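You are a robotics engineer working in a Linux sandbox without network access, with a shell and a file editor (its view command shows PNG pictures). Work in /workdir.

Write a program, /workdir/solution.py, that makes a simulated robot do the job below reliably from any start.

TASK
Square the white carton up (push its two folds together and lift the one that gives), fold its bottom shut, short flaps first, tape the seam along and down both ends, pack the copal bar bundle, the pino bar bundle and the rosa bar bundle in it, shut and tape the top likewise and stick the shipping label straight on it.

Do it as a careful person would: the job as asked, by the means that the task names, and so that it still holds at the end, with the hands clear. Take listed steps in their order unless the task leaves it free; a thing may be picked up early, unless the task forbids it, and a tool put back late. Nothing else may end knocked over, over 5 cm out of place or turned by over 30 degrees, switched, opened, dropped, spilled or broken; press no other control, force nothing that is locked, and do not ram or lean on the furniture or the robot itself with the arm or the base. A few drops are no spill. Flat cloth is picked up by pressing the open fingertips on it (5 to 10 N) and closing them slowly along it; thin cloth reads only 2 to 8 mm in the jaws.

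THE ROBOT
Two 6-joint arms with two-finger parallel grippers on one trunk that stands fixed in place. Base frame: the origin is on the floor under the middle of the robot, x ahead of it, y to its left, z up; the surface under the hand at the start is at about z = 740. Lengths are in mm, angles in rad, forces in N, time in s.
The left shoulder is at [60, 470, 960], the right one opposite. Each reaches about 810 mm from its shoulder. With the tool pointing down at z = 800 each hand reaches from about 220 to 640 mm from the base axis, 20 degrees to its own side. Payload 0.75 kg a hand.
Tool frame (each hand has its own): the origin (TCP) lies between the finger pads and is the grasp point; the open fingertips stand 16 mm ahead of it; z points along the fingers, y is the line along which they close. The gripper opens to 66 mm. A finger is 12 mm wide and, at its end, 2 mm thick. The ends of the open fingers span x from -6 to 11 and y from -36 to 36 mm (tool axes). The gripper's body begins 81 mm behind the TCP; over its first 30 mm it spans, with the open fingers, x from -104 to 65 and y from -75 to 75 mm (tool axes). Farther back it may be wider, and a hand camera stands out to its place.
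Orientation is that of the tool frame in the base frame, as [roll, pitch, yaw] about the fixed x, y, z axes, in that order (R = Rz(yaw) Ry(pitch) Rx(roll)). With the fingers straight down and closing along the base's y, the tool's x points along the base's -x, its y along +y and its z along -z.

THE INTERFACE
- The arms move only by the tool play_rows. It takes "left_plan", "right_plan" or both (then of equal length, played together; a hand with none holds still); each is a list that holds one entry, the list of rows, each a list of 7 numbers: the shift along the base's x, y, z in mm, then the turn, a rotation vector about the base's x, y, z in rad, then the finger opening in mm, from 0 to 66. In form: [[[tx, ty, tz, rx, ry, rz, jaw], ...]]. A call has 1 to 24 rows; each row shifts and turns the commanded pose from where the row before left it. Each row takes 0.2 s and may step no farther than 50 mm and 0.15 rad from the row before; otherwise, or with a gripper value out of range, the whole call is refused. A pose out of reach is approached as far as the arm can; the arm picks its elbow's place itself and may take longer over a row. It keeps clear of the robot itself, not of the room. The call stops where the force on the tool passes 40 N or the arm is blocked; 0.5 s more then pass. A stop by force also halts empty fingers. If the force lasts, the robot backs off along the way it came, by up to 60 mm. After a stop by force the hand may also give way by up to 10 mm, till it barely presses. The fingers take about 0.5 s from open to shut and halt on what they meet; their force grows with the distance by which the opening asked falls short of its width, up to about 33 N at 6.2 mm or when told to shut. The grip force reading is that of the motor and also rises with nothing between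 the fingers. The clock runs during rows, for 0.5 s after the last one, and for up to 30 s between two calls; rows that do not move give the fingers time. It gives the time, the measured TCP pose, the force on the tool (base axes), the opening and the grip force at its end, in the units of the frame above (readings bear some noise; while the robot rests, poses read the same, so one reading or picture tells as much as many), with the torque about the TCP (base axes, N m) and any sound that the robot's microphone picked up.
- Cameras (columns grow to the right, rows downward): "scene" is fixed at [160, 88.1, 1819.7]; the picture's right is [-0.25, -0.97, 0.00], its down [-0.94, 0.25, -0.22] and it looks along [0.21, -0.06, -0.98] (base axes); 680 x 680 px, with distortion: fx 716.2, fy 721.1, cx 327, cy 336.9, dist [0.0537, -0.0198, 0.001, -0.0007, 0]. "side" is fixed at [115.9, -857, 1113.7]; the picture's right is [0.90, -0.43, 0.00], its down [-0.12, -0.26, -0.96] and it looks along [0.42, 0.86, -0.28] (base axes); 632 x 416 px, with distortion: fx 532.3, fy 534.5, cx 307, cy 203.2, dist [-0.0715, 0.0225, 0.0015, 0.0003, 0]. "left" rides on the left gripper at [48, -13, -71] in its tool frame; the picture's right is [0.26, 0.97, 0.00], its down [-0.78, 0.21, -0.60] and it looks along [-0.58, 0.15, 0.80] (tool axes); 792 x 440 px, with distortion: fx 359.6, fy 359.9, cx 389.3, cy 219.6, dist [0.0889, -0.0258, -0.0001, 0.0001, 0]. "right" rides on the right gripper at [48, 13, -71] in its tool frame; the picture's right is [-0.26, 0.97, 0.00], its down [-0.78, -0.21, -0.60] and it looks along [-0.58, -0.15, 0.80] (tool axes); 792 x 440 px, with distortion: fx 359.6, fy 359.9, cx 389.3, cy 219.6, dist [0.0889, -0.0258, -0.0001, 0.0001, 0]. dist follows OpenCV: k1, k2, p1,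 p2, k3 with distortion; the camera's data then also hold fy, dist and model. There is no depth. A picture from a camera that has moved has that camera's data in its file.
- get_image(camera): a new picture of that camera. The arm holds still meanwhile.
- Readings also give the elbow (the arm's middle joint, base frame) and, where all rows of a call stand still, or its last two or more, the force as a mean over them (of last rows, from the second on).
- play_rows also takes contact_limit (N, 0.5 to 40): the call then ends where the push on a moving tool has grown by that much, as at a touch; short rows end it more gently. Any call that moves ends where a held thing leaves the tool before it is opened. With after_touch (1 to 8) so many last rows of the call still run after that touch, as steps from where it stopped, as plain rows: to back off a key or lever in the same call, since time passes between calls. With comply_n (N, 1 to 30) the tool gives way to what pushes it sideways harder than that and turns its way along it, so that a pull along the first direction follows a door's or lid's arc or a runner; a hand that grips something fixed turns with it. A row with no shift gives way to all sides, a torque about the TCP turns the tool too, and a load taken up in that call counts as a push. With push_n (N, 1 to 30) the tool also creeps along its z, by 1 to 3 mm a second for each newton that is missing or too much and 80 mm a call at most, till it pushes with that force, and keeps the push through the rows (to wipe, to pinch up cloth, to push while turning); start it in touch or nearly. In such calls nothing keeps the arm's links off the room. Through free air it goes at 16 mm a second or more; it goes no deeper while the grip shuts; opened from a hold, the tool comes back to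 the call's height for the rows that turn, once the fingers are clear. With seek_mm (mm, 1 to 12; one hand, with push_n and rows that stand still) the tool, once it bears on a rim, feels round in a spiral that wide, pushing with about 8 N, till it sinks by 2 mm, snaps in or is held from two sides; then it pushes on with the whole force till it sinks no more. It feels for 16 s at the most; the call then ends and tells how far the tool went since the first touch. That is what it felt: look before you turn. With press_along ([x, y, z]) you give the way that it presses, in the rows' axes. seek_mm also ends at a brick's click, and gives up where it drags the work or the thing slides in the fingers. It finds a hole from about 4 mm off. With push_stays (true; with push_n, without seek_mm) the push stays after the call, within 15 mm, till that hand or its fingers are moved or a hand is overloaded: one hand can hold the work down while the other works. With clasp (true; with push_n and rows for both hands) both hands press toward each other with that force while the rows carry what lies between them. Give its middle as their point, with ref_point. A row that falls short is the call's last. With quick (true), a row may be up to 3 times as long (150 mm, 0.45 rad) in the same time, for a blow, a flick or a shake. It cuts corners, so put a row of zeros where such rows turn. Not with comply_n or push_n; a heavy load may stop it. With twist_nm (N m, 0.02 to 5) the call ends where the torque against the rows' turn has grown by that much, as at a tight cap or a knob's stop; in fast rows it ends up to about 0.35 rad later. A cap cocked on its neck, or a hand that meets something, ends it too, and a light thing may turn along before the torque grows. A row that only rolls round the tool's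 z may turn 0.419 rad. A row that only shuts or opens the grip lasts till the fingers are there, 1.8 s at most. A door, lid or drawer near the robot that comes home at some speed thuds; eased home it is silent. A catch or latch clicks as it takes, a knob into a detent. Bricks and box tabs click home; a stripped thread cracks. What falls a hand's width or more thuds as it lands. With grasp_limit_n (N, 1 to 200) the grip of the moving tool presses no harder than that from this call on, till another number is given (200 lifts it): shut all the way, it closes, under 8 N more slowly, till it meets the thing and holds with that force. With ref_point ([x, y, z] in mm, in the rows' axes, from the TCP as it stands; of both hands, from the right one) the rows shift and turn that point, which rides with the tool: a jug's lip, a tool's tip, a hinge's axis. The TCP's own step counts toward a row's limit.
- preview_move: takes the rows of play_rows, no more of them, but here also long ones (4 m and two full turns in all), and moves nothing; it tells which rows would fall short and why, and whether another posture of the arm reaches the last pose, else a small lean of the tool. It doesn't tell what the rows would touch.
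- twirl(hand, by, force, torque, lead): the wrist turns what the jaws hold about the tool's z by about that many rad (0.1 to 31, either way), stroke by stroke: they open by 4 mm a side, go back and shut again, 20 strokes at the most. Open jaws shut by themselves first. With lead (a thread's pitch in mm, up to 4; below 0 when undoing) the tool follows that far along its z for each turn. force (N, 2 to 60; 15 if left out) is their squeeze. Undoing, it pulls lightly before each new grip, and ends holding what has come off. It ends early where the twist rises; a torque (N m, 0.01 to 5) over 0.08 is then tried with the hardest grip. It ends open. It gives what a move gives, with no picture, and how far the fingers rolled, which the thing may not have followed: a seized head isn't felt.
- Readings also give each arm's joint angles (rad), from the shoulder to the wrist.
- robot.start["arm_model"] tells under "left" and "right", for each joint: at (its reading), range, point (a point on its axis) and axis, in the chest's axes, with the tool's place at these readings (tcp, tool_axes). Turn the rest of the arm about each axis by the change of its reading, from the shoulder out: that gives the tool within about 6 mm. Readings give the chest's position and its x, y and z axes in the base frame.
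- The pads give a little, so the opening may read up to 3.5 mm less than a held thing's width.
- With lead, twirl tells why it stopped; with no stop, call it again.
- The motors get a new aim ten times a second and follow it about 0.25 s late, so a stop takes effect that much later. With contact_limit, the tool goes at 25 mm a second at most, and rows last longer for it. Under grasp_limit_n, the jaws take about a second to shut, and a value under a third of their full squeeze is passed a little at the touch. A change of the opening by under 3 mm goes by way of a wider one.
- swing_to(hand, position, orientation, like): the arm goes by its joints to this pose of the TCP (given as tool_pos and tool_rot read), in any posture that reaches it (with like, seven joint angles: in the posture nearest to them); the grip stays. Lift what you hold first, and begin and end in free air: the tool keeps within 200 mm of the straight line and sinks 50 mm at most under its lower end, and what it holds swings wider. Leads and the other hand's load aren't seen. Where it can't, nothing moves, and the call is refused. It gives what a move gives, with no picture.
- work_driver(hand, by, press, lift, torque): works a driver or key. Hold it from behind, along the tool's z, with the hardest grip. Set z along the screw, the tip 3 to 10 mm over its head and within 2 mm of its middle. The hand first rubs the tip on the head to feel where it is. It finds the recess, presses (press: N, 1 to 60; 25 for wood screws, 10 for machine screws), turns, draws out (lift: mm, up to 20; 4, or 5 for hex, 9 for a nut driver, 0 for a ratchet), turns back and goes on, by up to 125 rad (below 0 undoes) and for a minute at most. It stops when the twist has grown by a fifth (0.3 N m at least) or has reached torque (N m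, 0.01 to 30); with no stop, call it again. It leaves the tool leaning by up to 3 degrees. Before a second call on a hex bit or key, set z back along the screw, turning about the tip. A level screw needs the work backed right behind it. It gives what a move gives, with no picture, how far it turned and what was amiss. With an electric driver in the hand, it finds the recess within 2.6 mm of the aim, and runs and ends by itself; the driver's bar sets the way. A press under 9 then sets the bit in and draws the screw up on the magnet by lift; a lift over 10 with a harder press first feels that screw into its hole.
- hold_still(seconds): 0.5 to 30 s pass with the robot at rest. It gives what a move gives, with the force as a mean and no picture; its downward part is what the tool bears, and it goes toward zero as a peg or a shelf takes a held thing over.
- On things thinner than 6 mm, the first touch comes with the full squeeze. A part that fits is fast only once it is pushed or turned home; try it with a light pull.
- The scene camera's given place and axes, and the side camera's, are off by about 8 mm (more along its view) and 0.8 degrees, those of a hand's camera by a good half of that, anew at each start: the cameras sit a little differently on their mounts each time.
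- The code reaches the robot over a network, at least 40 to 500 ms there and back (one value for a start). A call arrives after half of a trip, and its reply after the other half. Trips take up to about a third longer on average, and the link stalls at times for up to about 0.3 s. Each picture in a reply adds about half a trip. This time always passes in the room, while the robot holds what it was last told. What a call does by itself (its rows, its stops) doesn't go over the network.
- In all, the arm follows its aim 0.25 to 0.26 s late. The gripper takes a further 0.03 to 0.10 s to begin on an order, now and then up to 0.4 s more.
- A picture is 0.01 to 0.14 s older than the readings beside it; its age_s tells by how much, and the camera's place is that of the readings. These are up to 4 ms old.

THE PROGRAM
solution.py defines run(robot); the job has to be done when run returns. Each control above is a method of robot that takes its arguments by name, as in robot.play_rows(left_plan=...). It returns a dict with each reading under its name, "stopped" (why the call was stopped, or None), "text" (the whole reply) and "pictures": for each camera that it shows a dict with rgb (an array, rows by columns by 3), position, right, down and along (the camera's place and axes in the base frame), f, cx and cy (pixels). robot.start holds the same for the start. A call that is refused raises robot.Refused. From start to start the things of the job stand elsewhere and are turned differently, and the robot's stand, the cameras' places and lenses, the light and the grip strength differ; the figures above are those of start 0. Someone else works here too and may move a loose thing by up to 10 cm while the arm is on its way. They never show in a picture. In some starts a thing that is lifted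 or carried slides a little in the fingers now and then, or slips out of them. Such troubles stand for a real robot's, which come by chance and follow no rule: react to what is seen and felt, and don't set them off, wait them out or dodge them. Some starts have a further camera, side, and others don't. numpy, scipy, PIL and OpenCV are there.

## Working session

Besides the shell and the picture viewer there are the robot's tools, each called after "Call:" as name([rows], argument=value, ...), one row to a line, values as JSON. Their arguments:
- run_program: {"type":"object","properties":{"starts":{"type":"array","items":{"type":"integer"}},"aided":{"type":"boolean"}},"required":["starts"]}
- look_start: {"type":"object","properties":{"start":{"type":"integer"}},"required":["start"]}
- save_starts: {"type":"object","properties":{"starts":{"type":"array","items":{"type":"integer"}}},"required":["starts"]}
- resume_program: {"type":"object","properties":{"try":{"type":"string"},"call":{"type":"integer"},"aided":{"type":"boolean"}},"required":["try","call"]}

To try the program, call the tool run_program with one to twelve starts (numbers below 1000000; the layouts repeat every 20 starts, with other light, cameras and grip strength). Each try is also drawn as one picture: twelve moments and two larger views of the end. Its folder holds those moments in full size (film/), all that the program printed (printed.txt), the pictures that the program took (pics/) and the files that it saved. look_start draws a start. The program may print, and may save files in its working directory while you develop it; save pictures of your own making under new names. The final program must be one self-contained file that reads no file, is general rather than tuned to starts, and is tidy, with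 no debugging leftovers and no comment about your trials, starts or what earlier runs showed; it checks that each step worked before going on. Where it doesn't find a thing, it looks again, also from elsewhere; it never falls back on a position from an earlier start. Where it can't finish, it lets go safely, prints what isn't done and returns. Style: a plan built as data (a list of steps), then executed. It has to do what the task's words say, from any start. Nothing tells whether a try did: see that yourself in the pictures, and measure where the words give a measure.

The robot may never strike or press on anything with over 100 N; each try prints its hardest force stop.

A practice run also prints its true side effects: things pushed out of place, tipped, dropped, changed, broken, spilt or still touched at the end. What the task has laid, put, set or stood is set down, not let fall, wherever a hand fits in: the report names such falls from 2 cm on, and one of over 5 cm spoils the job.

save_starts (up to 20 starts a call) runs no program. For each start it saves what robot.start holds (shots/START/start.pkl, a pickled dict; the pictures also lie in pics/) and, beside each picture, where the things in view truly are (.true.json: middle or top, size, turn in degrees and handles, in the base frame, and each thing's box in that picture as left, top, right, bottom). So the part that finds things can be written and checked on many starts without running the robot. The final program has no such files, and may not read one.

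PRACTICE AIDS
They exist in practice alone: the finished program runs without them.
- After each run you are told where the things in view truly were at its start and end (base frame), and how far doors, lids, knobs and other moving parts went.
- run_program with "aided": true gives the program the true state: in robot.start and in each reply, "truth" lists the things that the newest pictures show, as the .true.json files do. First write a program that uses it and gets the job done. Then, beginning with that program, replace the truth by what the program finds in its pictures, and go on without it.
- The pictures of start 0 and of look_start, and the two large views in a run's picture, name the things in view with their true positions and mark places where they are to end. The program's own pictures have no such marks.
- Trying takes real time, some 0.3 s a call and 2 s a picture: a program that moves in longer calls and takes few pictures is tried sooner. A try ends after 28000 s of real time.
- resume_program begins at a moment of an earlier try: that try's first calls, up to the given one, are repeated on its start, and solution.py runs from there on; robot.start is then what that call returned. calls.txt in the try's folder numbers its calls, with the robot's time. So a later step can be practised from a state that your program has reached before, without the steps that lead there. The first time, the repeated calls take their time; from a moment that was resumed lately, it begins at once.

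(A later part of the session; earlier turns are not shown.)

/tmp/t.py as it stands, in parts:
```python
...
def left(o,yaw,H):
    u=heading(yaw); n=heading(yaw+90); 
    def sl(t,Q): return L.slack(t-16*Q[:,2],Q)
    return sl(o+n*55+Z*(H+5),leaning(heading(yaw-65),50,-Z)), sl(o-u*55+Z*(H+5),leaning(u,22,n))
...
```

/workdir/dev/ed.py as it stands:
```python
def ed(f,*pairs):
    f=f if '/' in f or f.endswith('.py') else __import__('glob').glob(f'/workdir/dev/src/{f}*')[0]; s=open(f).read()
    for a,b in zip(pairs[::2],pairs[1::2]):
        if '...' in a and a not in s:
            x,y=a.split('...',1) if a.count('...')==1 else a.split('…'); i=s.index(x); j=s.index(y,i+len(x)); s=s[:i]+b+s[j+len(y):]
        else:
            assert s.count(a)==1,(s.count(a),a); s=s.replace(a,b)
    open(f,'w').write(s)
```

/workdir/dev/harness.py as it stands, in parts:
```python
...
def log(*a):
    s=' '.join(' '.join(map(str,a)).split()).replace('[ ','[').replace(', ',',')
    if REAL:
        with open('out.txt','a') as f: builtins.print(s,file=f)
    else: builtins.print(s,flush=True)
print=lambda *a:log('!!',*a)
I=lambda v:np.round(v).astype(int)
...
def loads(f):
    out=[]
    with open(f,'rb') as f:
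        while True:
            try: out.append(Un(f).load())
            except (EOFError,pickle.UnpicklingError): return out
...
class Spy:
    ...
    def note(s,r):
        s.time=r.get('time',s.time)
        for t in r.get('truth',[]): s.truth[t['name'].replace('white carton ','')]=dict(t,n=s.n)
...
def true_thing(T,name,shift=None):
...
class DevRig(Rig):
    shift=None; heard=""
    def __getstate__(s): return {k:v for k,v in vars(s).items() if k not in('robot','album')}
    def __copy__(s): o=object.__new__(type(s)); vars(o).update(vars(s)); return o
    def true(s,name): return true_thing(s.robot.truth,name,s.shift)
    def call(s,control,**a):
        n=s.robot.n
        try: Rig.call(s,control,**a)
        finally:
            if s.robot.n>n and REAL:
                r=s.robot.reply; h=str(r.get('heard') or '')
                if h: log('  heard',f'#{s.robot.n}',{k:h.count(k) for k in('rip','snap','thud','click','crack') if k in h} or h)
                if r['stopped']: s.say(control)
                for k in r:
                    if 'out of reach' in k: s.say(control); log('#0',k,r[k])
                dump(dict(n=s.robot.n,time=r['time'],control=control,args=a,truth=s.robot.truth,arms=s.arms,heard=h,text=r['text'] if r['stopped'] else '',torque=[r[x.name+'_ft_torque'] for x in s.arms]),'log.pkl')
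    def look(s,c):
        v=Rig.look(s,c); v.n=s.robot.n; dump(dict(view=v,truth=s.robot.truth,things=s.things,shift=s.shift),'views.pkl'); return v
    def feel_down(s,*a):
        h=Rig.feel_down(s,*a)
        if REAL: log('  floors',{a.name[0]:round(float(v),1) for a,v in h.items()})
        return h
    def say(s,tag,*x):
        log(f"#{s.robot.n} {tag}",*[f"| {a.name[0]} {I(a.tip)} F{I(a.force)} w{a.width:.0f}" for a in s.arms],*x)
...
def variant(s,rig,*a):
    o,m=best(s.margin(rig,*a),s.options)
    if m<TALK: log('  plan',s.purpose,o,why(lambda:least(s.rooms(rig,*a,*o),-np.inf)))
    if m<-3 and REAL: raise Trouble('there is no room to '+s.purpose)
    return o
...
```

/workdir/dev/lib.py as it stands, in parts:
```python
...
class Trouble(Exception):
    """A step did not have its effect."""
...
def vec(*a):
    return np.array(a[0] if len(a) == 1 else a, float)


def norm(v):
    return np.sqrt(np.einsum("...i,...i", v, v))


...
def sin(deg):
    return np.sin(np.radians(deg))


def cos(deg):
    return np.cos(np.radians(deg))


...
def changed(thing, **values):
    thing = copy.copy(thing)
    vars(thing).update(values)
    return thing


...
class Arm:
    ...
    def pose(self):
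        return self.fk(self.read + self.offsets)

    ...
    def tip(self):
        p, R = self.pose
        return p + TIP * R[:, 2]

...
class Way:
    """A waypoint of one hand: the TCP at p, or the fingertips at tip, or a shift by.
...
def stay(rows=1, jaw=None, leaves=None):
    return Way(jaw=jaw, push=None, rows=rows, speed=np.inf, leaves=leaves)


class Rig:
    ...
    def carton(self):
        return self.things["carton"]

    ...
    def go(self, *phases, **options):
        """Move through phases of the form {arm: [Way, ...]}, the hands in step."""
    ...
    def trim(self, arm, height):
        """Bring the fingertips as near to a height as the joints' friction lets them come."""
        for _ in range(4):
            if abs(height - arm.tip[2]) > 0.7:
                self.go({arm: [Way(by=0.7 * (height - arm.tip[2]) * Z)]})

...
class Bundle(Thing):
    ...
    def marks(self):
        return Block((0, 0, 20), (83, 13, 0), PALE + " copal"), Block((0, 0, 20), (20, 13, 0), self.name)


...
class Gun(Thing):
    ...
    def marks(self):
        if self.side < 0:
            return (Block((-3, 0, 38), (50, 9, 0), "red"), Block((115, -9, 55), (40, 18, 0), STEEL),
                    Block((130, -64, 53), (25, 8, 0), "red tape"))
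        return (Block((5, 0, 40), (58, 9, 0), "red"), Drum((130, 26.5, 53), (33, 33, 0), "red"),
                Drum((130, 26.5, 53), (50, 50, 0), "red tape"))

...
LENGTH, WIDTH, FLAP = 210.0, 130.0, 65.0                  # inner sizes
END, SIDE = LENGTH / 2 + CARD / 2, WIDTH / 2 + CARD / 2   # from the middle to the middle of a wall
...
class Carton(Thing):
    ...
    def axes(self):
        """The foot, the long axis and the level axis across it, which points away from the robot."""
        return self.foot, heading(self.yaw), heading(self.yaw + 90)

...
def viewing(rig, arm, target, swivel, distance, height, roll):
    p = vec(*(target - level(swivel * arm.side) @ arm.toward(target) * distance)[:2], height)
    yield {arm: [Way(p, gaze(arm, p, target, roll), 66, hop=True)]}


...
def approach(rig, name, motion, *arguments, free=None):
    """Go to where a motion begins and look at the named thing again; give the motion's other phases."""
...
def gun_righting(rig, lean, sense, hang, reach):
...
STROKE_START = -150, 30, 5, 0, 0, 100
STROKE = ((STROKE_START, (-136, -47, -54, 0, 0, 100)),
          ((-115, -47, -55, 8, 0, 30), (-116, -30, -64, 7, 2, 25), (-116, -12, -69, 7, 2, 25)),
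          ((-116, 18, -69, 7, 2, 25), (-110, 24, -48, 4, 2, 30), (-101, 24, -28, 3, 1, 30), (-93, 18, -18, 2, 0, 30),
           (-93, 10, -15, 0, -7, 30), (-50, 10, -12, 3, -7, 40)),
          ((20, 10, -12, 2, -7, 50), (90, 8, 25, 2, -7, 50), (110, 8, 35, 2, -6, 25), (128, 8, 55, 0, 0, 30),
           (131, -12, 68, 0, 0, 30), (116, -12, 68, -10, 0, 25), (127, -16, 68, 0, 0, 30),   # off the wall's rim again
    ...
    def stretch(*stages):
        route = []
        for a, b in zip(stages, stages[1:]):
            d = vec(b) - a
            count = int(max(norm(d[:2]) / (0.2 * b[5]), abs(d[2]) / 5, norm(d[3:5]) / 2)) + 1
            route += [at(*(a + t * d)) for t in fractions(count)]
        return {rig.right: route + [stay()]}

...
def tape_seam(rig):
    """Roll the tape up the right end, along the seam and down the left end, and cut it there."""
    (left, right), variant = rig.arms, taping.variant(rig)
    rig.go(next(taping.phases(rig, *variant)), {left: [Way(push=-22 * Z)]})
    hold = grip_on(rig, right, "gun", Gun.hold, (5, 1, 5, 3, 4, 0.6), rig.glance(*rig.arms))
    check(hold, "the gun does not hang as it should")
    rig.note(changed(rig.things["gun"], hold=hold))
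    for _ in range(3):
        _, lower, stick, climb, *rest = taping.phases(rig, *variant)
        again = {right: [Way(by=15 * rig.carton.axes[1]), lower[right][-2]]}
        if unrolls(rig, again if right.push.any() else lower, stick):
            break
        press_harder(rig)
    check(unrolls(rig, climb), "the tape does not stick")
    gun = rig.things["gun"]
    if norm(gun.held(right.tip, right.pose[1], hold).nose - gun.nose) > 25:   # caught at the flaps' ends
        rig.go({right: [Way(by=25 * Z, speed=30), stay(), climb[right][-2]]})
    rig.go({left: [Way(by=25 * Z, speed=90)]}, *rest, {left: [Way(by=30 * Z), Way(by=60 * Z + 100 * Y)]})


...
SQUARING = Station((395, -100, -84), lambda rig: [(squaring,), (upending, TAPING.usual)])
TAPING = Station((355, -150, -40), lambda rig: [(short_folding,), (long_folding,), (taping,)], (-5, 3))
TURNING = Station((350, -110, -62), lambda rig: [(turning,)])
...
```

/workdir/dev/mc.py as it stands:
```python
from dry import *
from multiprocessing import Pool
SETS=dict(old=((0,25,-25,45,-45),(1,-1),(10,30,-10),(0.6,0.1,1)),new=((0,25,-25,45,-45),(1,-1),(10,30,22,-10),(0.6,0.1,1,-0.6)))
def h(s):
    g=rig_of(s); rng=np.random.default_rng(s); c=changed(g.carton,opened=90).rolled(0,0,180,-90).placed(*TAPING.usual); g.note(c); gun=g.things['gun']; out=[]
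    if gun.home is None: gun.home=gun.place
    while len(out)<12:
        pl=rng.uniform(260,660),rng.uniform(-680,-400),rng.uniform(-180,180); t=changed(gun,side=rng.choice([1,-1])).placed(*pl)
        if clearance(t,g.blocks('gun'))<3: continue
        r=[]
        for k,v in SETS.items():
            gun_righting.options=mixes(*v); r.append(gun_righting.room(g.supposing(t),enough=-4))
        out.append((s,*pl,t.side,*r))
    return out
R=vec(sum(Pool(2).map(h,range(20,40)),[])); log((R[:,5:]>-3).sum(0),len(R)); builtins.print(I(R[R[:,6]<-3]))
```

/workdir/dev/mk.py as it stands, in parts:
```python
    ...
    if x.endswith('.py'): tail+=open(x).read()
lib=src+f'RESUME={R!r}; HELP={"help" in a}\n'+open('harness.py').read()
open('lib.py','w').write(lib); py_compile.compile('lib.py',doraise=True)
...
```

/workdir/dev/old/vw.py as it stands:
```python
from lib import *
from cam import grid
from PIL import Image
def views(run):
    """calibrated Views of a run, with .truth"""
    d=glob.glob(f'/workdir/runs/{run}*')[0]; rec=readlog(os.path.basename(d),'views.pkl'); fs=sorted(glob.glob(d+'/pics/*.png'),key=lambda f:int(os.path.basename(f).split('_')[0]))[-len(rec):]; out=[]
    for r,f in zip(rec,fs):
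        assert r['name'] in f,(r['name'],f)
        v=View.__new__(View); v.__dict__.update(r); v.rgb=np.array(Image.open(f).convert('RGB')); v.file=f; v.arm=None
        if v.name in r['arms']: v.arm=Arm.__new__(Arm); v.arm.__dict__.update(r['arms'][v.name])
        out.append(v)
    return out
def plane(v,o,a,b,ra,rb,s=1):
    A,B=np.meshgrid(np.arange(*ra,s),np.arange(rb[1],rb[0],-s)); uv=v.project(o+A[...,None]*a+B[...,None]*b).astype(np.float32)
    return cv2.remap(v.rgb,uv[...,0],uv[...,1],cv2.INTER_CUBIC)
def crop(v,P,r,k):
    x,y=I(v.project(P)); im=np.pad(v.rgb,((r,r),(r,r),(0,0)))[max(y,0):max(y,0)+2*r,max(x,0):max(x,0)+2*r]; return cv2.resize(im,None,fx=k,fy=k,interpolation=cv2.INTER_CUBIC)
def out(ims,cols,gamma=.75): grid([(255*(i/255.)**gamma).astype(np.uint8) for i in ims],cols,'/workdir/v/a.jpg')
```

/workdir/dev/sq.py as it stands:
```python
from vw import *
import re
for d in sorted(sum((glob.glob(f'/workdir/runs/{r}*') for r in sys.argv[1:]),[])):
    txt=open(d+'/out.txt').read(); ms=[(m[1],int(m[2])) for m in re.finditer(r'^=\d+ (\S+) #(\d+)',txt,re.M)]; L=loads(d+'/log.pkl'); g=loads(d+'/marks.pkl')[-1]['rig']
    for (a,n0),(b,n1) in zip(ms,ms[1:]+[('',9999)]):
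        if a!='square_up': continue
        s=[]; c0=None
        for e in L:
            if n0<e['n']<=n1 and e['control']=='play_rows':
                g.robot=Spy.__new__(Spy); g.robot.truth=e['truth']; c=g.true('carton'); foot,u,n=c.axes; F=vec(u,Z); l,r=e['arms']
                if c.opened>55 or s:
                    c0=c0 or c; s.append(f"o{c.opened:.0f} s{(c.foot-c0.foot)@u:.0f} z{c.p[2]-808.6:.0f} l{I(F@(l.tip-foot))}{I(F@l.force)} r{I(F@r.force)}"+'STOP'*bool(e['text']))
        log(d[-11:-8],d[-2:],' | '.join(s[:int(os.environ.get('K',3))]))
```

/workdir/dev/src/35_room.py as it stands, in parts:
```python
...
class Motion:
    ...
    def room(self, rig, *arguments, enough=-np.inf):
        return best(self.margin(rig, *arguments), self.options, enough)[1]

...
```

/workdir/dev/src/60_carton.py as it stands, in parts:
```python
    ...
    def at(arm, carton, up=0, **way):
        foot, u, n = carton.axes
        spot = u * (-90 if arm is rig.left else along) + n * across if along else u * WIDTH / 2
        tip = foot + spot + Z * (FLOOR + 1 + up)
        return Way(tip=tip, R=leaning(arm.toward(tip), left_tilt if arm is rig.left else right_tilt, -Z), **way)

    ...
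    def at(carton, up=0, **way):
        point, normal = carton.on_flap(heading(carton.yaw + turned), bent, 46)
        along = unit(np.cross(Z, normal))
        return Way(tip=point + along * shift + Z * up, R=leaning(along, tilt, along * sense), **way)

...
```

```bash
cd /workdir/dev; export OMP_NUM_THREADS=1; python3 - <<'E'
from ed import ed
ed('65','''# The roller's place along the seam...(180, 55, 5, 0, 0, 100)))
''','''def stroke(steep):
    """The roller's place along the seam and over the lid, the gun's lean, its push along and up, and the speed.

    The steeper the gun points at the left wall, the less the push pries the jaws open.
    """
    return (((-150, 30, 5, 0, 0, 100),),
            ((-150, 30, 5, 0, 0, 100), (-136, -47, -54, 0, 0, 100)),
            ((-115, -47, -55, 8, 0, 30), (-116, -30, -64, 7, 2, 25), (-116, -12, -69, 7, 2, 25)),
            ((-116, 18, -69, 7, 2, 25), (-110, 24, -48, 4, 2, 30), (-101, 24, -28, 3, 1, 30),
             (-93, 18, -18, 2, 0, 30), (-93, 10, -15, 0, -7, 30), (-50, 10, -12, 3, -7, 40)),
            ((20, 10, -12, 2, -7, 50), (90, 8, 25, 2, -7, 50), (110, 8, 35, 2, -6, 25), (128, 8, 55, 0, 0, 30),
             (131, -12, steep, 0, 0, 30), (116, -12, steep, -10, 0, 25),
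             (127, -16, steep, 0, 0, 30), (124, -23, steep, 0, 0, 30),   # off the wall's rim again
             (116, -23, steep, -10, 0, 25), (116, -9 - 0.4 * steep, steep, -10, -2, 25)),
            ((115, -42, 40, -5, 0, 40), (116, -42, 24, -4, 0, 40)),
            ((160, -30, 10, 0, 0, 80), (180, 55, 5, 0, 0, 100)))
''','''(-60, -45), (48, 40))
def taping(rig, cant, swivel, tilt):''','''(-60, -45), (48, 40), (78, 73, 68))
def taping(rig, cant, swivel, tilt, steep):''',
'''    stroke = [stretch(before[-1], *stages) for before, stages in zip([[STROKE_START], *STROKE], STROKE)]
    yield {rig.right: [changed(at(*STROKE_START), hop=True)]}
    yield from stroke[:3]''','''    stages = stroke(steep)
    stretches = [stretch(before[-1], *some) for before, some in zip(stages, stages[1:])]
    yield {rig.right: [changed(at(*stages[0][0]), hop=True)]}
    yield from stretches[:3]''','yield from stroke[3:]','yield from stretches[3:]',
'''    spots += [(lid + out * (END + 2) - Z * down, out) for out in (u, -u) for down in (12, 30, 49)]
''','''    rig.tapings[carton.upper] += 1
    tail = (12, 30, 49) if rig.tapings[carton.upper] < 3 else (12, 30)   # after three strips, shorter ends do
    spots += [(lid + out * (END + 2) - Z * down, out) for out in (u, -u) for down in tail]
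''')
ed('30','''        self.heard = ""
        self.bare''','''        self.heard = ""
        self.tapings = collections.Counter()   # how often each end of the carton has been taped
        self.bare''')
E
./mk.py; python3 sq.py 077 | cut -c1-240; sed -n 1,95p src/60_carton.py
```

```text
23 11:15
077 82 o73 s0 z1 l[-112 0][-6 4] r[4 3] | o76 s2 z5 l[-115 9][2 -4] r[2 -1] | o95 s1 z5 l[-115 9][2 -3] r[2 13]
077 86 o73 s0 z1 l[-105 -2][-7 7] r[4 2] | o74 s-1 z4 l[-106 6][1 -4] r[4 2] | o92 s-3 z3 l[-107 5][-1 -2] r[3 14]
077 87 o74 s0 z0 l[-110 1][-3 3] r[3 2] | o74 s-2 z3 l[-111 6][1 -4] r[2 -1] | o93 s-3 z2 l[-112 6][1 -3] r[2 12]
077 88 o73 s0 z2 l[-104 -1][-9 6] r[4 2] | o74 s-3 z5 l[-103 6][0 1] r[2 -1] | o92 s-4 z3 l[-104 4][-1 0] r[2 17]
077 89 o74 s0 z2 l[-107 -1][-3 3] r[3 1] | o74 s-3 z7 l[-107 8][-1 -1] r[1 -1] | o94 s-3 z7 l[-108 8][-2 -1] r[2 15]
077 90
077 90 o75 s0 z1 l[-108 2][-6 5] r[3 0] | o75 s-2 z3 l[-108 5][0 0] r[2 -2] | o93 s-3 z2 l[-108 3][1 0] r[3 3]
077 90 o75 s0 z1 l[-108 1][-8 3] r[3 3] | o74 s-2 z3 l[-108 6][-1 0] r[2 0] | o93 s-4 z1 l[-108 4][0 0] r[3 15]
077 91 o74 s0 z2 l[-109 1][-10 7] r[5 4] | o74 s-4 z5 l[-108 5][-1 0] r[1 0] | o92 s-7 z1 l[-108 2][-1 0] r[2 17]
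077 92 o76 s0 z2 l[-110 3][-10 5] r[4 4] | o77 s-0 z6 l[-111 11][2 -4] r[2 0] | o94 s-2 z4 l[-112 10][0 -4] r[1 10]
077 93 o73 s0 z1 l[-105 -3][-7 5] r[4 2] | o74 s-2 z7 l[-106 8][1 -4] r[2 0] | o93 s-2 z5 l[-107 8][0 -3] r[2 4]
077 94 o73 s0 z1 l[-107 0][-5 6] r[4 4] | o73 s-4 z4 l[-106 5][0 0] r[1 -1] | o91 s-5 z1 l[-106 2][0 0] r[2 17]
077 95 o73 s0 z0 l[-109 1][-6 1] r[5 3] | o75 s-1 z2 l[-110 5][-2 0] r[3 -1] | o92 s-3 z1 l[-110 3][-3 1] r[2 13]
# ---------------------------------------------------------------- steps: handling the carton

@Motion("drag the flat carton", (25, 38, 47), (25, 10, 38), (0, 45, -45, 85, -85), (190, 130, None), (1, 3, 0.4))
def dragging(rig, place, left_tilt, right_tilt, across, along, bend):
    def at(arm, carton, up=0, **way):
        foot, u, n = carton.axes
        spot = u * (-90 if arm is rig.left else along) + n * across if along else u * WIDTH / 2
        tip = foot + spot + Z * (FLOOR + 1 + up)
        return Way(tip=tip, R=leaning(arm.toward(tip), left_tilt if arm is rig.left else right_tilt, -Z), **way)

    start, path, arms = rig.carton, rig.carton.sliding(place, bend), rig.arms if along else [rig.right]
    yield {arm: [at(arm, start, 85 + WIDTH * sin(start.opened), jaw=0, hop=True)] for arm in arms}
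    yield {arm: [at(arm, start, 8), at(arm, start, push=-10 * Z, rows=3),
                 *(at(arm, carton, push=-10 * Z, speed=60, leaves=carton) for carton in path), stay(),
                 at(arm, path[-1], 10, rows=2), at(arm, path[-1], 90)] for arm in arms}


def by_flap(start, path, turned, shift, tilt, sense):
    """One hand's routes over an upper flap, onto it, and with it along a path; turned tells which flap."""
    def at(carton, up=0, **way):
        point, normal = carton.on_flap(heading(carton.yaw + turned), bent, 46)
        along = unit(np.cross(Z, normal))
        return Way(tip=point + along * shift + Z * up, R=leaning(along, tilt, along * sense), **way)

    bent = np.clip(start.fold(heading(start.yaw + turned)), -15, 15)
    return ([at(start, 70, jaw=44, hop=True)], [at(start, speed=80), stay(), stay(3, jaw=0)],
            [*(at(carton, 7, speed=100, leaves=carton) for carton in (start, *path)),
             at(path[-1], rows=2), stay(3, jaw=30), at(path[-1], 50, speed=100)])


@Motion("carry the carton by a long flap", (0, 20, -20, 35, -35), (1, -1))
def taking_over(rig, place, tilt, sense):
    for route in by_flap(rig.carton, rig.carton.sliding(place), -90, -60, tilt, sense):
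        yield {rig.left: route}


@Motion("carry the carton by its short flaps", (35, 45, 20), (0, 20, 35, -20), (1, -1), (1, -1))
def carrying(rig, place, left_tilt, right_tilt, left_sense, right_sense):
    start, skew = rig.carton, np.clip(rig.carton.opened - 90, -22, 22)
    path = changed(start, opened=90).sliding(place)
    path += [changed(start, opened=90 - skew).placed(*place)] * int(abs(skew)) + path[-1:]
    for routes in zip(by_flap(start, path, 180, -20, left_tilt, left_sense),
                      by_flap(start, path, 0, -20, right_tilt, right_sense)):
        yield dict(zip(rig.arms, routes))


@Motion("slide the carton", (33, 40), (43, 35, 25))
def clasping(rig, place, left_tilt, right_tilt):
    def route(arm, tilt, sense, edge, jaw):
        inward = u * arm.side
        R = leaning(inward, tilt, Z * sense)

        def at(carton, gap, force=0, up=0, **way):
            grip = start.grip(foot + Z * (start.rim - 60) - inward * (END + CARD / 2 + gap) - R[:, 0] * edge, R)
            return carton.gripped(grip, Z * up, jaw=jaw, push=carton.axes[1] * arm.side * force, **way)

        return [at(start, 35, up=85, hop=True), at(start, 10), at(start, 0, 10, speed=15), stay(),
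                *(at(carton, 0, 10, 3, speed=80, leaves=carton) for carton in path),
                at(path[-1], 12, speed=40), at(path[-1], 45, up=100)]

    start, (foot, u, _), path = rig.carton, rig.carton.axes, rig.carton.sliding(place)
    yield {rig.left: route(rig.left, left_tilt, -1, -6, 0), rig.right: route(rig.right, right_tilt, 1, 11, 50)}


# As the carton opens: the angle, the right hand's push along and down, the left hand's, and the speed.
OPENING = ((5, 27, 0, 23, 5, 15), (10, 27, -2, 23, 5, 14), (20, 22, -2, 21, 5, 40), (32, 13, -2, 13, 5, 40),
           (45, 10, 0, 10, 4, 50), (60, 8, 2, 8, 4, 50), (70, 7, 5, 7, 4, 50))
OVERFOLD = (98, 3, 18), (110, 1, 15), (122, 0, 12), (134, 0, 11)


@Motion("square the carton", (33, 40, 26), (25, 20, 30), (-15, 10), (46, 43))
def squaring(rig, left_tilt, right_tilt, across, last_tilt):
    carton, (left, right), (foot, u, n) = rig.carton, rig.arms, rig.carton.axes
    stop = foot + n * across - u * (LENGTH / 2 + 2)
    hinge = foot + n * across + u * (LENGTH / 2 + 2) + 2 * Z

    def fold(angle):
        return hinge + WIDTH * (u * cos(angle) + Z * sin(angle))

    def lifting(angle, along, down, speed=50):
        return Way(tip=fold(angle), push=-u * along - Z * down, speed=speed, leaves=changed(carton, opened=angle))

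    def opening(stages):
        return {left: [stay(), *(Way(push=u * along - Z * down) for *_, along, down, _ in stages)],
                right: [stay(), *(lifting(*stage[:3], stage[5]) for stage in stages)]}

    opened = Carton.opened if carton.flat else carton.opened
    start, stages = fold(opened), [stage for stage in OPENING if stage[0] > opened] or OPENING[-1:]
    yield {left: [Way(tip=stop - 12 * u + 90 * Z, R=leaning(u, left_tilt, -n), jaw=0, hop=True)],
           right: [Way(tip=start + 14 * u + 90 * Z, R=leaning(-u, right_tilt, -n), jaw=0, hop=True)]}
    yield {left: [Way(tip=stop - 12 * u + 16 * Z), Way(by=-12 * Z, rows=3)],
           right: [Way(tip=start + 14 * u + 10 * Z), Way(by=-12 * Z)]}
    yield {arm: [Way(by=-11 * Z)] for arm in rig.arms}   # as far as they may feel for the bench
    yield {left: [Way(tip=stop - 12 * u), Way(tip=stop + 2 * u, speed=15), stay()],
           right: [Way(tip=start + 14 * u, speed=15), Way(tip=start - 2 * u), stay()]}
```

```bash
cd /workdir/dev; export OMP_NUM_THREADS=1; sed -n 95,135p src/60_carton.py; grep -n "" /workdir/runs/077_start90/out.txt | sed -n '/=5 /,/=8 /p' | cut -c1-200
```

```text
           right: [Way(tip=start + 14 * u, speed=15), Way(tip=start - 2 * u), stay()]}
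    squeeze = u * stages[0][1]
    yield {left: [Way(push=squeeze / 5 - 5 * Z), Way(push=0.9 * squeeze - 5 * Z, rows=4)],
           right: [Way(push=-squeeze / 5), Way(push=-squeeze)]}
    yield opening(stages[:-3])
    yield opening(stages[-3:])
    yield {left: [Way(tip=stop + u + 5 * Z, R=leaning(u, last_tilt, -n), push=7 * u, speed=60)]}   # clear of the wall
    yield {left: [Way(push=5 * u), Way(push=2 * u)], right: [lifting(80, 6, 12), lifting(90, 5, 20)]}
    yield {left: [Way(by=15 * Z - 20 * u), Way(by=110 * Z - 105 * u)]}
    yield {right: [*(lifting(*stage) for stage in OVERFOLD), stay(42),
                   lifting(120, 0, 8), lifting(105, 0, 5), lifting(97, 0, 0),
                   Way(by=8 * u + 25 * Z, speed=60, leaves=changed(carton, opened=88))]}


def square_up(rig):
    """Push the folds together, lift the one that gives, and overfold so that the carton stays square."""
    if rig.carton.opened < 80:
        down, _, touch, squeeze, begin, *rest = approach(rig, "carton", squaring)
        carton, (left, right) = rig.carton, rig.arms
        rig.go(down)
        floors = rig.feel_down(left, right) if carton.flat else dict.fromkeys(rig.arms, 0)
        rig.go({arm: [changed(way, by=Z * floors[arm]) for way in touch[arm][:2]] for arm in rig.arms})
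        rig.trim(right, touch[right][1].tip[2] + floors[right])
        touching = {arm: [Way(*arm.goal, speed=50)] for arm in rig.arms}
        rig.go(squeeze)
        check(norm(right.pose[0] - right.goal[0]) < 15, "the finger slips over the fold")
        rig.go(begin)
        if norm(left.tip - right.tip) > LENGTH + WIDTH - 6:
            rig.go(touching)
            rig.note(carton)
            raise Trouble("the fold does not give")
        rig.go(*rest)
        locate(rig, "carton")
    check(rig.carton.opened > 80, "the carton is not square")


@Motion("stand the carton up", (0, -15, 15, -30, 30), (0, 25, -25), (0, -30, 30), (38, 35))
def upending(rig, place, swivel, ahead, aside, slant):
    lying = changed(rig.carton, opened=max(rig.carton.opened, 80))
    start = lying.shifted(6 * lying.R[:, 1])   # the finger's flank meets the upper flap and sets the grip's depth
    grip = start.parts[5].p + (0, 1.1 * slant - 64, -4), frame(vec(0, sin(slant), -cos(slant)), -Y)
13:=5 bring #62 113s
14:choose work [377 -118 -84] m9 13s
15:see carton #68 [297 -83 -73] s[9,9] moved[0 0 0] err[1 0 2 0]
16:see carton #77 [375 -116 -83] s[9,9] moved[-2 2 1] err[0 -1 3 0]
17:=6 square_up #77 137s [374 -115 -83]
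18:see carton #83 [375 -116 -83] s[9,9] moved[0 0 0] err[1 0 3 0]
19:floors {'l': 1.3,'r': 1.2}
20:!! Could not square the carton: the fold does not give.
21:see carton #105 [376 -107 -84] s[9,9] moved[1 9 -1] err[0 0 3 0]
22:=5 bring #105 179s [376 -106 -83]
23:=6 square_up #105 179s
24:see carton #111 [376 -107 -84] s[9,9] moved[0 0 0] err[1 0 3 0]
25:floors {'l': 1.3,'r': 1.1}
26:heard #127 {'thud': 1}
27:see carton #136 [347 -21 -88] k0 z71 o37 f[0 0 0 0] s[2,2,2,2,2] moved[-29 86 -5] err[1 1 2 0 -1 -1 0 0 0]
28:!! Could not square the carton: the carton is not square.
29:see carton #145 [347 -21 -88] k0 z70 o37 f[0 0 0 0] s[9,9] moved[0 0 0] err[1 1 1 0 -1 -1 0 0 0]
30:=5 bring #145 251s [346 -22 -88] k0 z69 o37 f[1 0 0 0]
31:choose work [377 -100 -84] m11 2s
32:see carton #151 [347 -20 -88] k0 z71 o36 f[0 0 0 0] s[9,9] moved[0 1 0] err[0 1 2 0 -1 -1 0 0 0]
33:see carton #159 [374 -73 -84] k0 z70 o10 f[0 0 0 0] s[3,9,9] moved[-3 27 0] err[0 0 1 0 0 0 0 0 0]
34:=6 square_up #159 270s [374 -73 -84] k-0 z69 o10 f[0 0 0 0]
35:see carton #165 [375 -74 -84] k0 z70 o10 f[0 0 0 0] s[9,9] moved[1 0 0] err[1 0 1 0 0 0 0 0 0]
36:see carton #183 [372 -92 -84] k0 z69 o92 f[0 0 0 0] s[9,9] moved[-3 -18 0] err[0 0 1 0 0 0 0 0 0]
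37:=7 stand_up #183 316s [372 -92 -84] k0 z69 o92 f[0 0 0 0]
38:choose work [319 -168 -46] m9 39s
39:see carton #189 [373 -93 -84] k0 z69 o92 f[0 0 0 0] s[9,9] moved[1 -1 0] err[1 0 0 0 1 0 0 0 0]
40:see carton #199 [324 -158 -9] k-89 z114 o84 f[0 -2 -1 -1] s[7,6,7] moved[2 11 7] err[0 0 0 0 0 -1 -1 0 -1]
41:=8 return_gun #199 378s [324 -157 -9] k-90 z114 o84 f[0 -1 0 0]
```

```bash
cd /workdir/dev; export OMP_NUM_THREADS=1; cat > sq2.py <<'E'
from vw import *
import re
for r in sys.argv[1:]:
  for d in sorted(glob.glob(f'/workdir/runs/{r}*')):
    txt=open(d+'/out.txt').read(); ms=[(m[1],int(m[2])) for m in re.finditer(r'^=\d+ (\S+) #(\d+)',txt,re.M)]; L=None; g=loads(d+'/marks.pkl')[-1]['rig']
    for (a,n0),(b,n1) in zip(ms,ms[1:]+[('',9999)]):
        if a!='square_up': continue
        L=L or loads(d+'/log.pkl'); E=[e for e in L if n0<e['n']<=n1 and e['control']=='play_rows']; c0=None; s=''
        for e in E:
            c=true_thing(e['truth'],'carton',g.shift); c0=c0 or c; foot,u,n=c.axes; l,R=e['arms']
            if c.opened<60 and not s: continue
            hinge=c.p+c.R@vec(LENGTH/2+2,0,-WIDTH/2-1.6); f=hinge+WIDTH*(c.R@vec(cos(c.opened),0,sin(c.opened))); x=R.tip-f
            if norm(x)>60: continue
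            s+=f" |o{c.opened:.0f} s{(foot-c0.foot)@u:.0f} z{hinge[2]-742:.0f} r{I([x@u,x[2]])}F{I([R.force@u,R.force[2]])}"+'T'*('thud' in e['heard'])
        log(d[-2:],s)
E
python3 sq2.py 077 | cut -c1-250
```

```text
82 |o73 s7 z0 r[-3 1]F[4 3] |o76 s8 z-0 r[-3 1]F[2 -1] |o95 s8 z-0 r[-3 1]F[2 13] |o93 s4 z-0 r[-3 1]F[1 12] |o135 s4 z0 r[-4 2]F[4 6] |o135 s4 z0 r[-4 2]F[2 6] |o92 s18 z0 r[-24 24]F[0 -3]
86 |o73 s2 z0 r[0 1]F[4 2] |o74 s1 z-0 r[1 1]F[4 2] |o92 s-1 z0 r[1 1]F[3 14] |o91 s-3 z-0 r[1 1]F[3 13] |o135 s1 z0 r[0 3]F[3 4] |o135 s0 z0 r[1 3]F[3 5] |o92 s15 z0 r[-22 24]F[-1 -3]
87 |o74 s5 z0 r[0 -1]F[3 2] |o74 s3 z1 r[-2 1]F[2 -1] |o93 s3 z-0 r[-2 1]F[2 12] |o92 s1 z-0 r[-2 1]F[1 13] |o135 s4 z0 r[-3 2]F[3 6] |o135 s4 z0 r[-2 2]F[3 7] |o92 s17 z0 r[-23 25]F[0 -3]
88 |o73 s2 z0 r[2 2]F[4 2] |o74 s-1 z0 r[1 3]F[2 -1] |o92 s-2 z-0 r[2 3]F[2 17] |o91 s-5 z-0 r[2 3]F[2 17] |o135 s2 z0 r[1 4]F[5 10] |o135 s1 z0 r[1 4]F[4 9] |o92 s14 z0 r[-19 26]F[0 -3]
89 |o74 s6 z-0 r[-2 1]F[3 1] |o74 s3 z1 r[-2 1]F[1 -1] |o94 s3 z-0 r[-2 1]F[2 15] |o91 s-2 z-0 r[-2 1]F[2 14] |o135 s4 z0 r[-3 2]F[4 7] |o135 s3 z0 r[-2 2]F[3 7] |o91 s14 z0 r[-19 27]F[0 -3]
90
90 |o75 s5 z0 r[3 -2]F[3 0] |o75 s4 z1 r[3 -1]F[2 -2] |o93 s2 z0 r[5 -11]F[3 3] |o37 s-85 z0 r[-16 39]F[1 1]T
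90 |o75 s5 z0 r[3 1]F[3 3] |o74 s3 z0 r[0 3]F[2 0] |o93 s2 z-0 r[0 3]F[3 15] |o93 s1 z-0 r[0 3]F[2 15] |o135 s3 z0 r[0 4]F[6 11] |o135 s2 z0 r[0 4]F[5 9] |o92 s19 z0 r[-23 25]F[0 -1]
91 |o74 s5 z-0 r[-1 3]F[5 4] |o74 s1 z1 r[-1 3]F[1 0] |o92 s-1 z-0 r[-1 4]F[2 17] |o91 s-3 z-0 r[-1 4]F[2 18] |o135 s4 z0 r[-2 5]F[5 11] |o135 s4 z0 r[-2 6]F[3 9] |o92 s18 z0 r[-23 26]F[0 -2]
92 |o76 s6 z-0 r[0 0]F[4 4] |o77 s6 z0 r[-1 0]F[2 0] |o94 s5 z-0 r[-1 1]F[1 10] |o93 s2 z-0 r[-1 0]F[1 10] |o135 s2 z0 r[-1 2]F[2 6] |o135 s2 z0 r[-1 2]F[2 6] |o92 s13 z0 r[-18 25]F[0 -2]
93 |o73 s4 z-0 r[-1 1]F[4 2] |o74 s1 z1 r[-1 1]F[2 0] |o93 s1 z-0 r[-1 2]F[2 4] |o91 s-2 z0 r[-1 1]F[2 6] |o135 s3 z0 r[-1 3]F[3 6] |o135 s3 z0 r[-1 2]F[2 5] |o92 s16 z0 r[-21 26]F[0 -2]
94 |o73 s5 z-0 r[-1 2]F[4 4] |o73 s1 z1 r[-1 2]F[1 -1] |o91 s-1 z-0 r[-1 2]F[2 17] |o91 s-2 z-0 r[-1 2]F[3 15] |o135 s4 z0 r[-1 4]F[4 8] |o135 s3 z0 r[-1 3]F[4 9] |o92 s17 z0 r[-23 24]F[0 -2]
95 |o73 s7 z-0 r[0 0]F[5 3] |o75 s6 z0 r[0 0]F[3 -1] |o92 s3 z-0 r[0 0]F[2 13] |o93 s3 z-0 r[0 0]F[2 14] |o135 s4 z0 r[0 2]F[4 6] |o135 s4 z0 r[0 3]F[2 6] |o92 s17 z0 r[-21 24]F[0 -3]
```

```bash
cd /workdir/dev; export OMP_NUM_THREADS=1; python3 - <<'E'
from ed import ed
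ed('60','''        down, _, touch, squeeze, begin, *rest = approach(rig, "carton", squaring)...        rig.go(*rest)
''','''        down, _, touch, squeeze, begin, *lift, leave, overfold = approach(rig, "carton", squaring)
        carton, (left, right), u = rig.carton, rig.arms, rig.carton.axes[1]
        rig.go(down)
        floors = rig.feel_down(left, right) if carton.flat else dict.fromkeys(rig.arms, 0)
        floors[right] += rig.fold_trim
        rig.go({arm: [changed(way, by=Z * floors[arm]) for way in touch[arm][:2]] for arm in rig.arms})
        rig.trim(right, touch[right][1].tip[2] + floors[right])
        touching = {arm: [Way(*arm.goal, speed=50)] for arm in rig.arms}
        rig.go(squeeze)
        if norm(right.pose[0] - right.goal[0]) > 15:
            rig.fold_trim -= 1.2
            raise Trouble("the finger slips over the fold")
        rig.go(begin)
        if norm(left.tip - right.tip) > LENGTH + WIDTH - 6:
            rig.go(touching)
            rig.note(carton)
            rig.fold_trim += 1.2
            raise Trouble("the fold does not give")
        rig.go(*lift)
        if right.pose[0][2] < right.goal[0][2] - 7:   # the finger has slid down the wall: back into the fold's notch
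            rig.go({right: [Way(by=4 * Z, push=-4 * u, rows=5), stay(), lift[-1][right][-1]]})
        rig.go(leave, overfold)
''')
ed('30','''        self.heard = ""
        self.tapings''','''        self.heard = ""
        self.fold_trim = 0.0        # how much higher than usual the flat carton's fold is to be pushed
        self.tapings''')
E
./mk.py
cat > t6.py <<'E'
from vw import *
for d in sorted(glob.glob('/workdir/runs/077*')):
    L=loads(d+'/log.pkl'); s=''
    for e in L:
        if e['control']=='play_rows' and abs(e['arms'][1].push[2]+20)<.1 and e['n']<260 and e['arms'][1].carried[0]==0: R=e['arms'][1]; s+=' %.0f'%(R.pose[0][2]-R.goal[0][2])
    log(d[-2:],s)
d='/workdir/runs/077_start86'; m=[m for m in loads(d+'/marks.pkl') if m['n']==353][0]; g=m['rig']
lib.TALK=99; gun_righting.variant(g); viewing.variant(g,g.right,g.things['gun'].foot+27*Z,0)
E
python3 t6.py; (python3 dry.py > /tmp/dry.txt 2>&1; python3 mc.py > /tmp/mc.txt 2>&1) ; cut -c1-420 /tmp/dry.txt; cat /tmp/mc.txt
```

```text
23 11:16
80
82 1 1
86 1 1
87 0 0
88 3 3
89 0 1
90 -11 -12 3 3
91 4 4
92 0 -0
93 1 1
94 1 2
95 -0 -0
plan pick the fallen tape gun up (25,1,10,0.6) m8 r.t[356 -338 794][2,20]
plan look at the bench (150,1070,0) m32
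multiprocessing.pool.RemoteTraceback: 
"""
Traceback (most recent call last):
  File "/workdir/dev/dry.py", line 32, in h
    def h(s): f(s,int(os.environ.get('UPTO',99)))
              ~^^^^^^^^^^^^^^^^^^^^^^^^^^^^^^^^^^
  File "/workdir/dev/dry.py", line 27, in f
    try: st.action(g,*st.arguments)
         ~~~~~~~~~^^^^^^^^^^^^^^^^^
  File "/workdir/dev/lib.py", line 1709, in square_up
    floors[right] += rig.fold_trim
                     ^^^^^^^^^^^^^
AttributeError: 'DevRig' object has no attribute 'fold_trim'
"""

The above exception was the direct cause of the following exception:

Traceback (most recent call last):
  File "/workdir/dev/dry.py", line 33, in <module>
    Pool(2).map(h,[int(a) for a in sys.argv[1:]] or range(20,40),1)
    ~~~~~~~~~~~^^^^^^^^^^^^^^^^^^^^^^^^^^^^^^^^^^^^^^^^^^^^^^^^^^^^
AttributeError: 'DevRig' object has no attribute 'fold_trim'
[212 231] 240
[[  20  627 -657 -128    1  -18  -18]
 [  22  637 -480   80   -1  -31  -21]
 [  28  640 -531  103    1   -8   -8]
 [  28  645 -584 -116   -1  -24  -24]
 [  28  653 -563  -70   -1  -49  -20]
 [  31  621 -661   62    1  -32  -32]
 [  32  622 -678  -15   -1  -65   -7]
 [  39  582 -464    4   -1  -35  -24]
 [  39  356 -453 -170    1   -4   -4]]
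```

```bash
cd /workdir/dev; export OMP_NUM_THREADS=1; python3 - <<'E'
from ed import ed
ed('harness.py','    shift=None; heard=""\n','    shift=None; heard=""; fold_trim=0.; tapings=collections.Counter()\n',
"    if m<TALK: log('  plan'","    if m<TALK or s.purpose=='tape the seam': log('  plan'")
E
./mk.py; timeout 570 python3 dry.py > /tmp/dry.txt 2>&1; python3 - <<'E'
import re
for l in open('/tmp/dry.txt'):
    P=l.strip().split(' | '); print(P[0][:22],' | '.join(p.replace('plan tape the seam ','T') for p in P[1:] if 'tape the' in p or 'TROUBLE' in p or re.search(r' m(-\d+|[0-1]) ',p+' '))[:330])
E
```

```text
23 11:17
*20 sim719 cpu19 4:lay 13:T(0,-60,48,78) m18 | 29:T(0,-60,48,68) m25
*21 sim652 cpu104 4:la 13:T(0,-60,48,78) m18 | 29:T(0,-45,48,68) m22
*22 sim681 cpu119 4:la 13:T(0,-60,48,78) m18 | 29:T(0,-60,48,68) m23
*24 sim678 cpu105 3:la 13:T(0,-60,48,78) m19 | 29:T(0,-45,48,68) m22
*23 sim737 cpu145 3:la 13:T(0,-60,48,78) m19 | 29:T(0,-45,48,68) m22
*25 sim749 cpu16 3:lay 13:T(0,-60,48,78) m18 | 29:T(0,-60,48,68) m25
*26 sim712 cpu99 4:lay 13:T(0,-60,48,78) m16 | 29:T(0,-45,48,68) m22
*28 sim740 cpu13 3:lay 13:T(0,-60,48,78) m18 | 29:T(0,-60,48,68) m25
*27 sim748 cpu114 3:la 13:T(0,-60,48,78) m16 | 29:T(0,-45,48,68) m22
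*29 sim734 cpu106 3:la 13:T(0,-60,48,78) m14 | 29:T(0,-45,48,68) m22
*31 sim746 cpu15 2:lay 13:T(0,-60,48,78) m18 | 29:T(0,-60,48,68) m25
*32 sim774 cpu32 2:lay 13:T(0,-60,48,78) m18 | 29:T(0,-60,48,68) m25
*33 sim752 cpu23 3:lay 7:plan stand the carton up (15,25,-30,38) m1 thing | 13:T(0,-60,48,78) m18 | 29:T(0,-60,48,68) m25
```

```bash
cd /workdir/dev; export OMP_NUM_THREADS=1; pkill -f dry.py; python3 - <<'E'
from ed import ed
ed('65','''(-60, -45), (48, 40), (78, 73, 68))
def taping(rig, cant, swivel, tilt, steep):''','''(-60, -45), (48, 40))
def taping(rig, steep, cant, swivel, tilt):''',
'''    (left, right), variant = rig.arms, taping.variant(rig)
''','''    steep = next((lean for lean in (78, 75, 72) if taping.room(rig, lean, enough=6) > 6), LEAST_STEEP)
    (left, right), variant = rig.arms, (steep, *taping.variant(rig, steep))
''','def stroke(steep):','''LEAST_STEEP = 68


def stroke(steep):''')
ed('70','(taping,)]','(taping, LEAST_STEEP)]')
ed('harness.py',"log('  plan',s.purpose,o,","log('  plan',s.purpose,*[x for x in a if isinstance(x,int)],o,")
E
./mk.py dev; timeout 570 python3 dry.py 21 22 23 30 34 35 36 37 38 39 > /tmp/dry.txt 2>&1; cat > ds.py <<'E'
import re
for l in open('/tmp/dry.txt'):
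    P=l.strip().split(' | '); print(P[0][:17],' | '.join(p.replace('plan tape the seam ','T') for p in P[1:] if 'tape the' in p or 'TROUBLE' in p or re.search(r' m(-\d+|[0-1]) ',p+' '))[:330])
E
python3 ds.py
```

```text
23 11:27
*21 sim652 cpu68  13:T78 (0,-60,48) m18 | 29:T72 (-3,-45,48) m10
*22 sim681 cpu97  13:T78 (0,-60,48) m18 | 29:T72 (-3,-60,48) m12
*23 sim737 cpu95  13:T78 (0,-60,48) m19 | 29:T72 (-3,-45,48) m10
*34 sim752 cpu72  13:T78 (0,-60,48) m12 | 29:T72 (-3,-45,48) m10
*35 sim760 cpu34  13:T78 (0,-60,48) m18 | 29:T72 (-3,-60,48) m12
*30 sim723 cpu196 13:T78 (0,-60,48) m15 | 25:work [337 -186 -52] m-0 53s | 25:work [337 -186 -52] m-0 51s | 29:T68 (-5,-60,48) m1 thing
*37 sim661 cpu15  13:T78 (0,-60,48) m18 | 29:T72 (-3,-60,48) m12
*36 sim744 cpu82  13:T78 (0,-60,48) m19 | 29:T72 (-3,-45,48) m10
*38 sim747 cpu93  13:T78 (0,-60,48) m32 | 29:T72 (-3,-45,48) m10
*39 sim761 cpu84  13:T78 (0,-60,48) m19 | 29:T72 (-3,-45,48) m10
```

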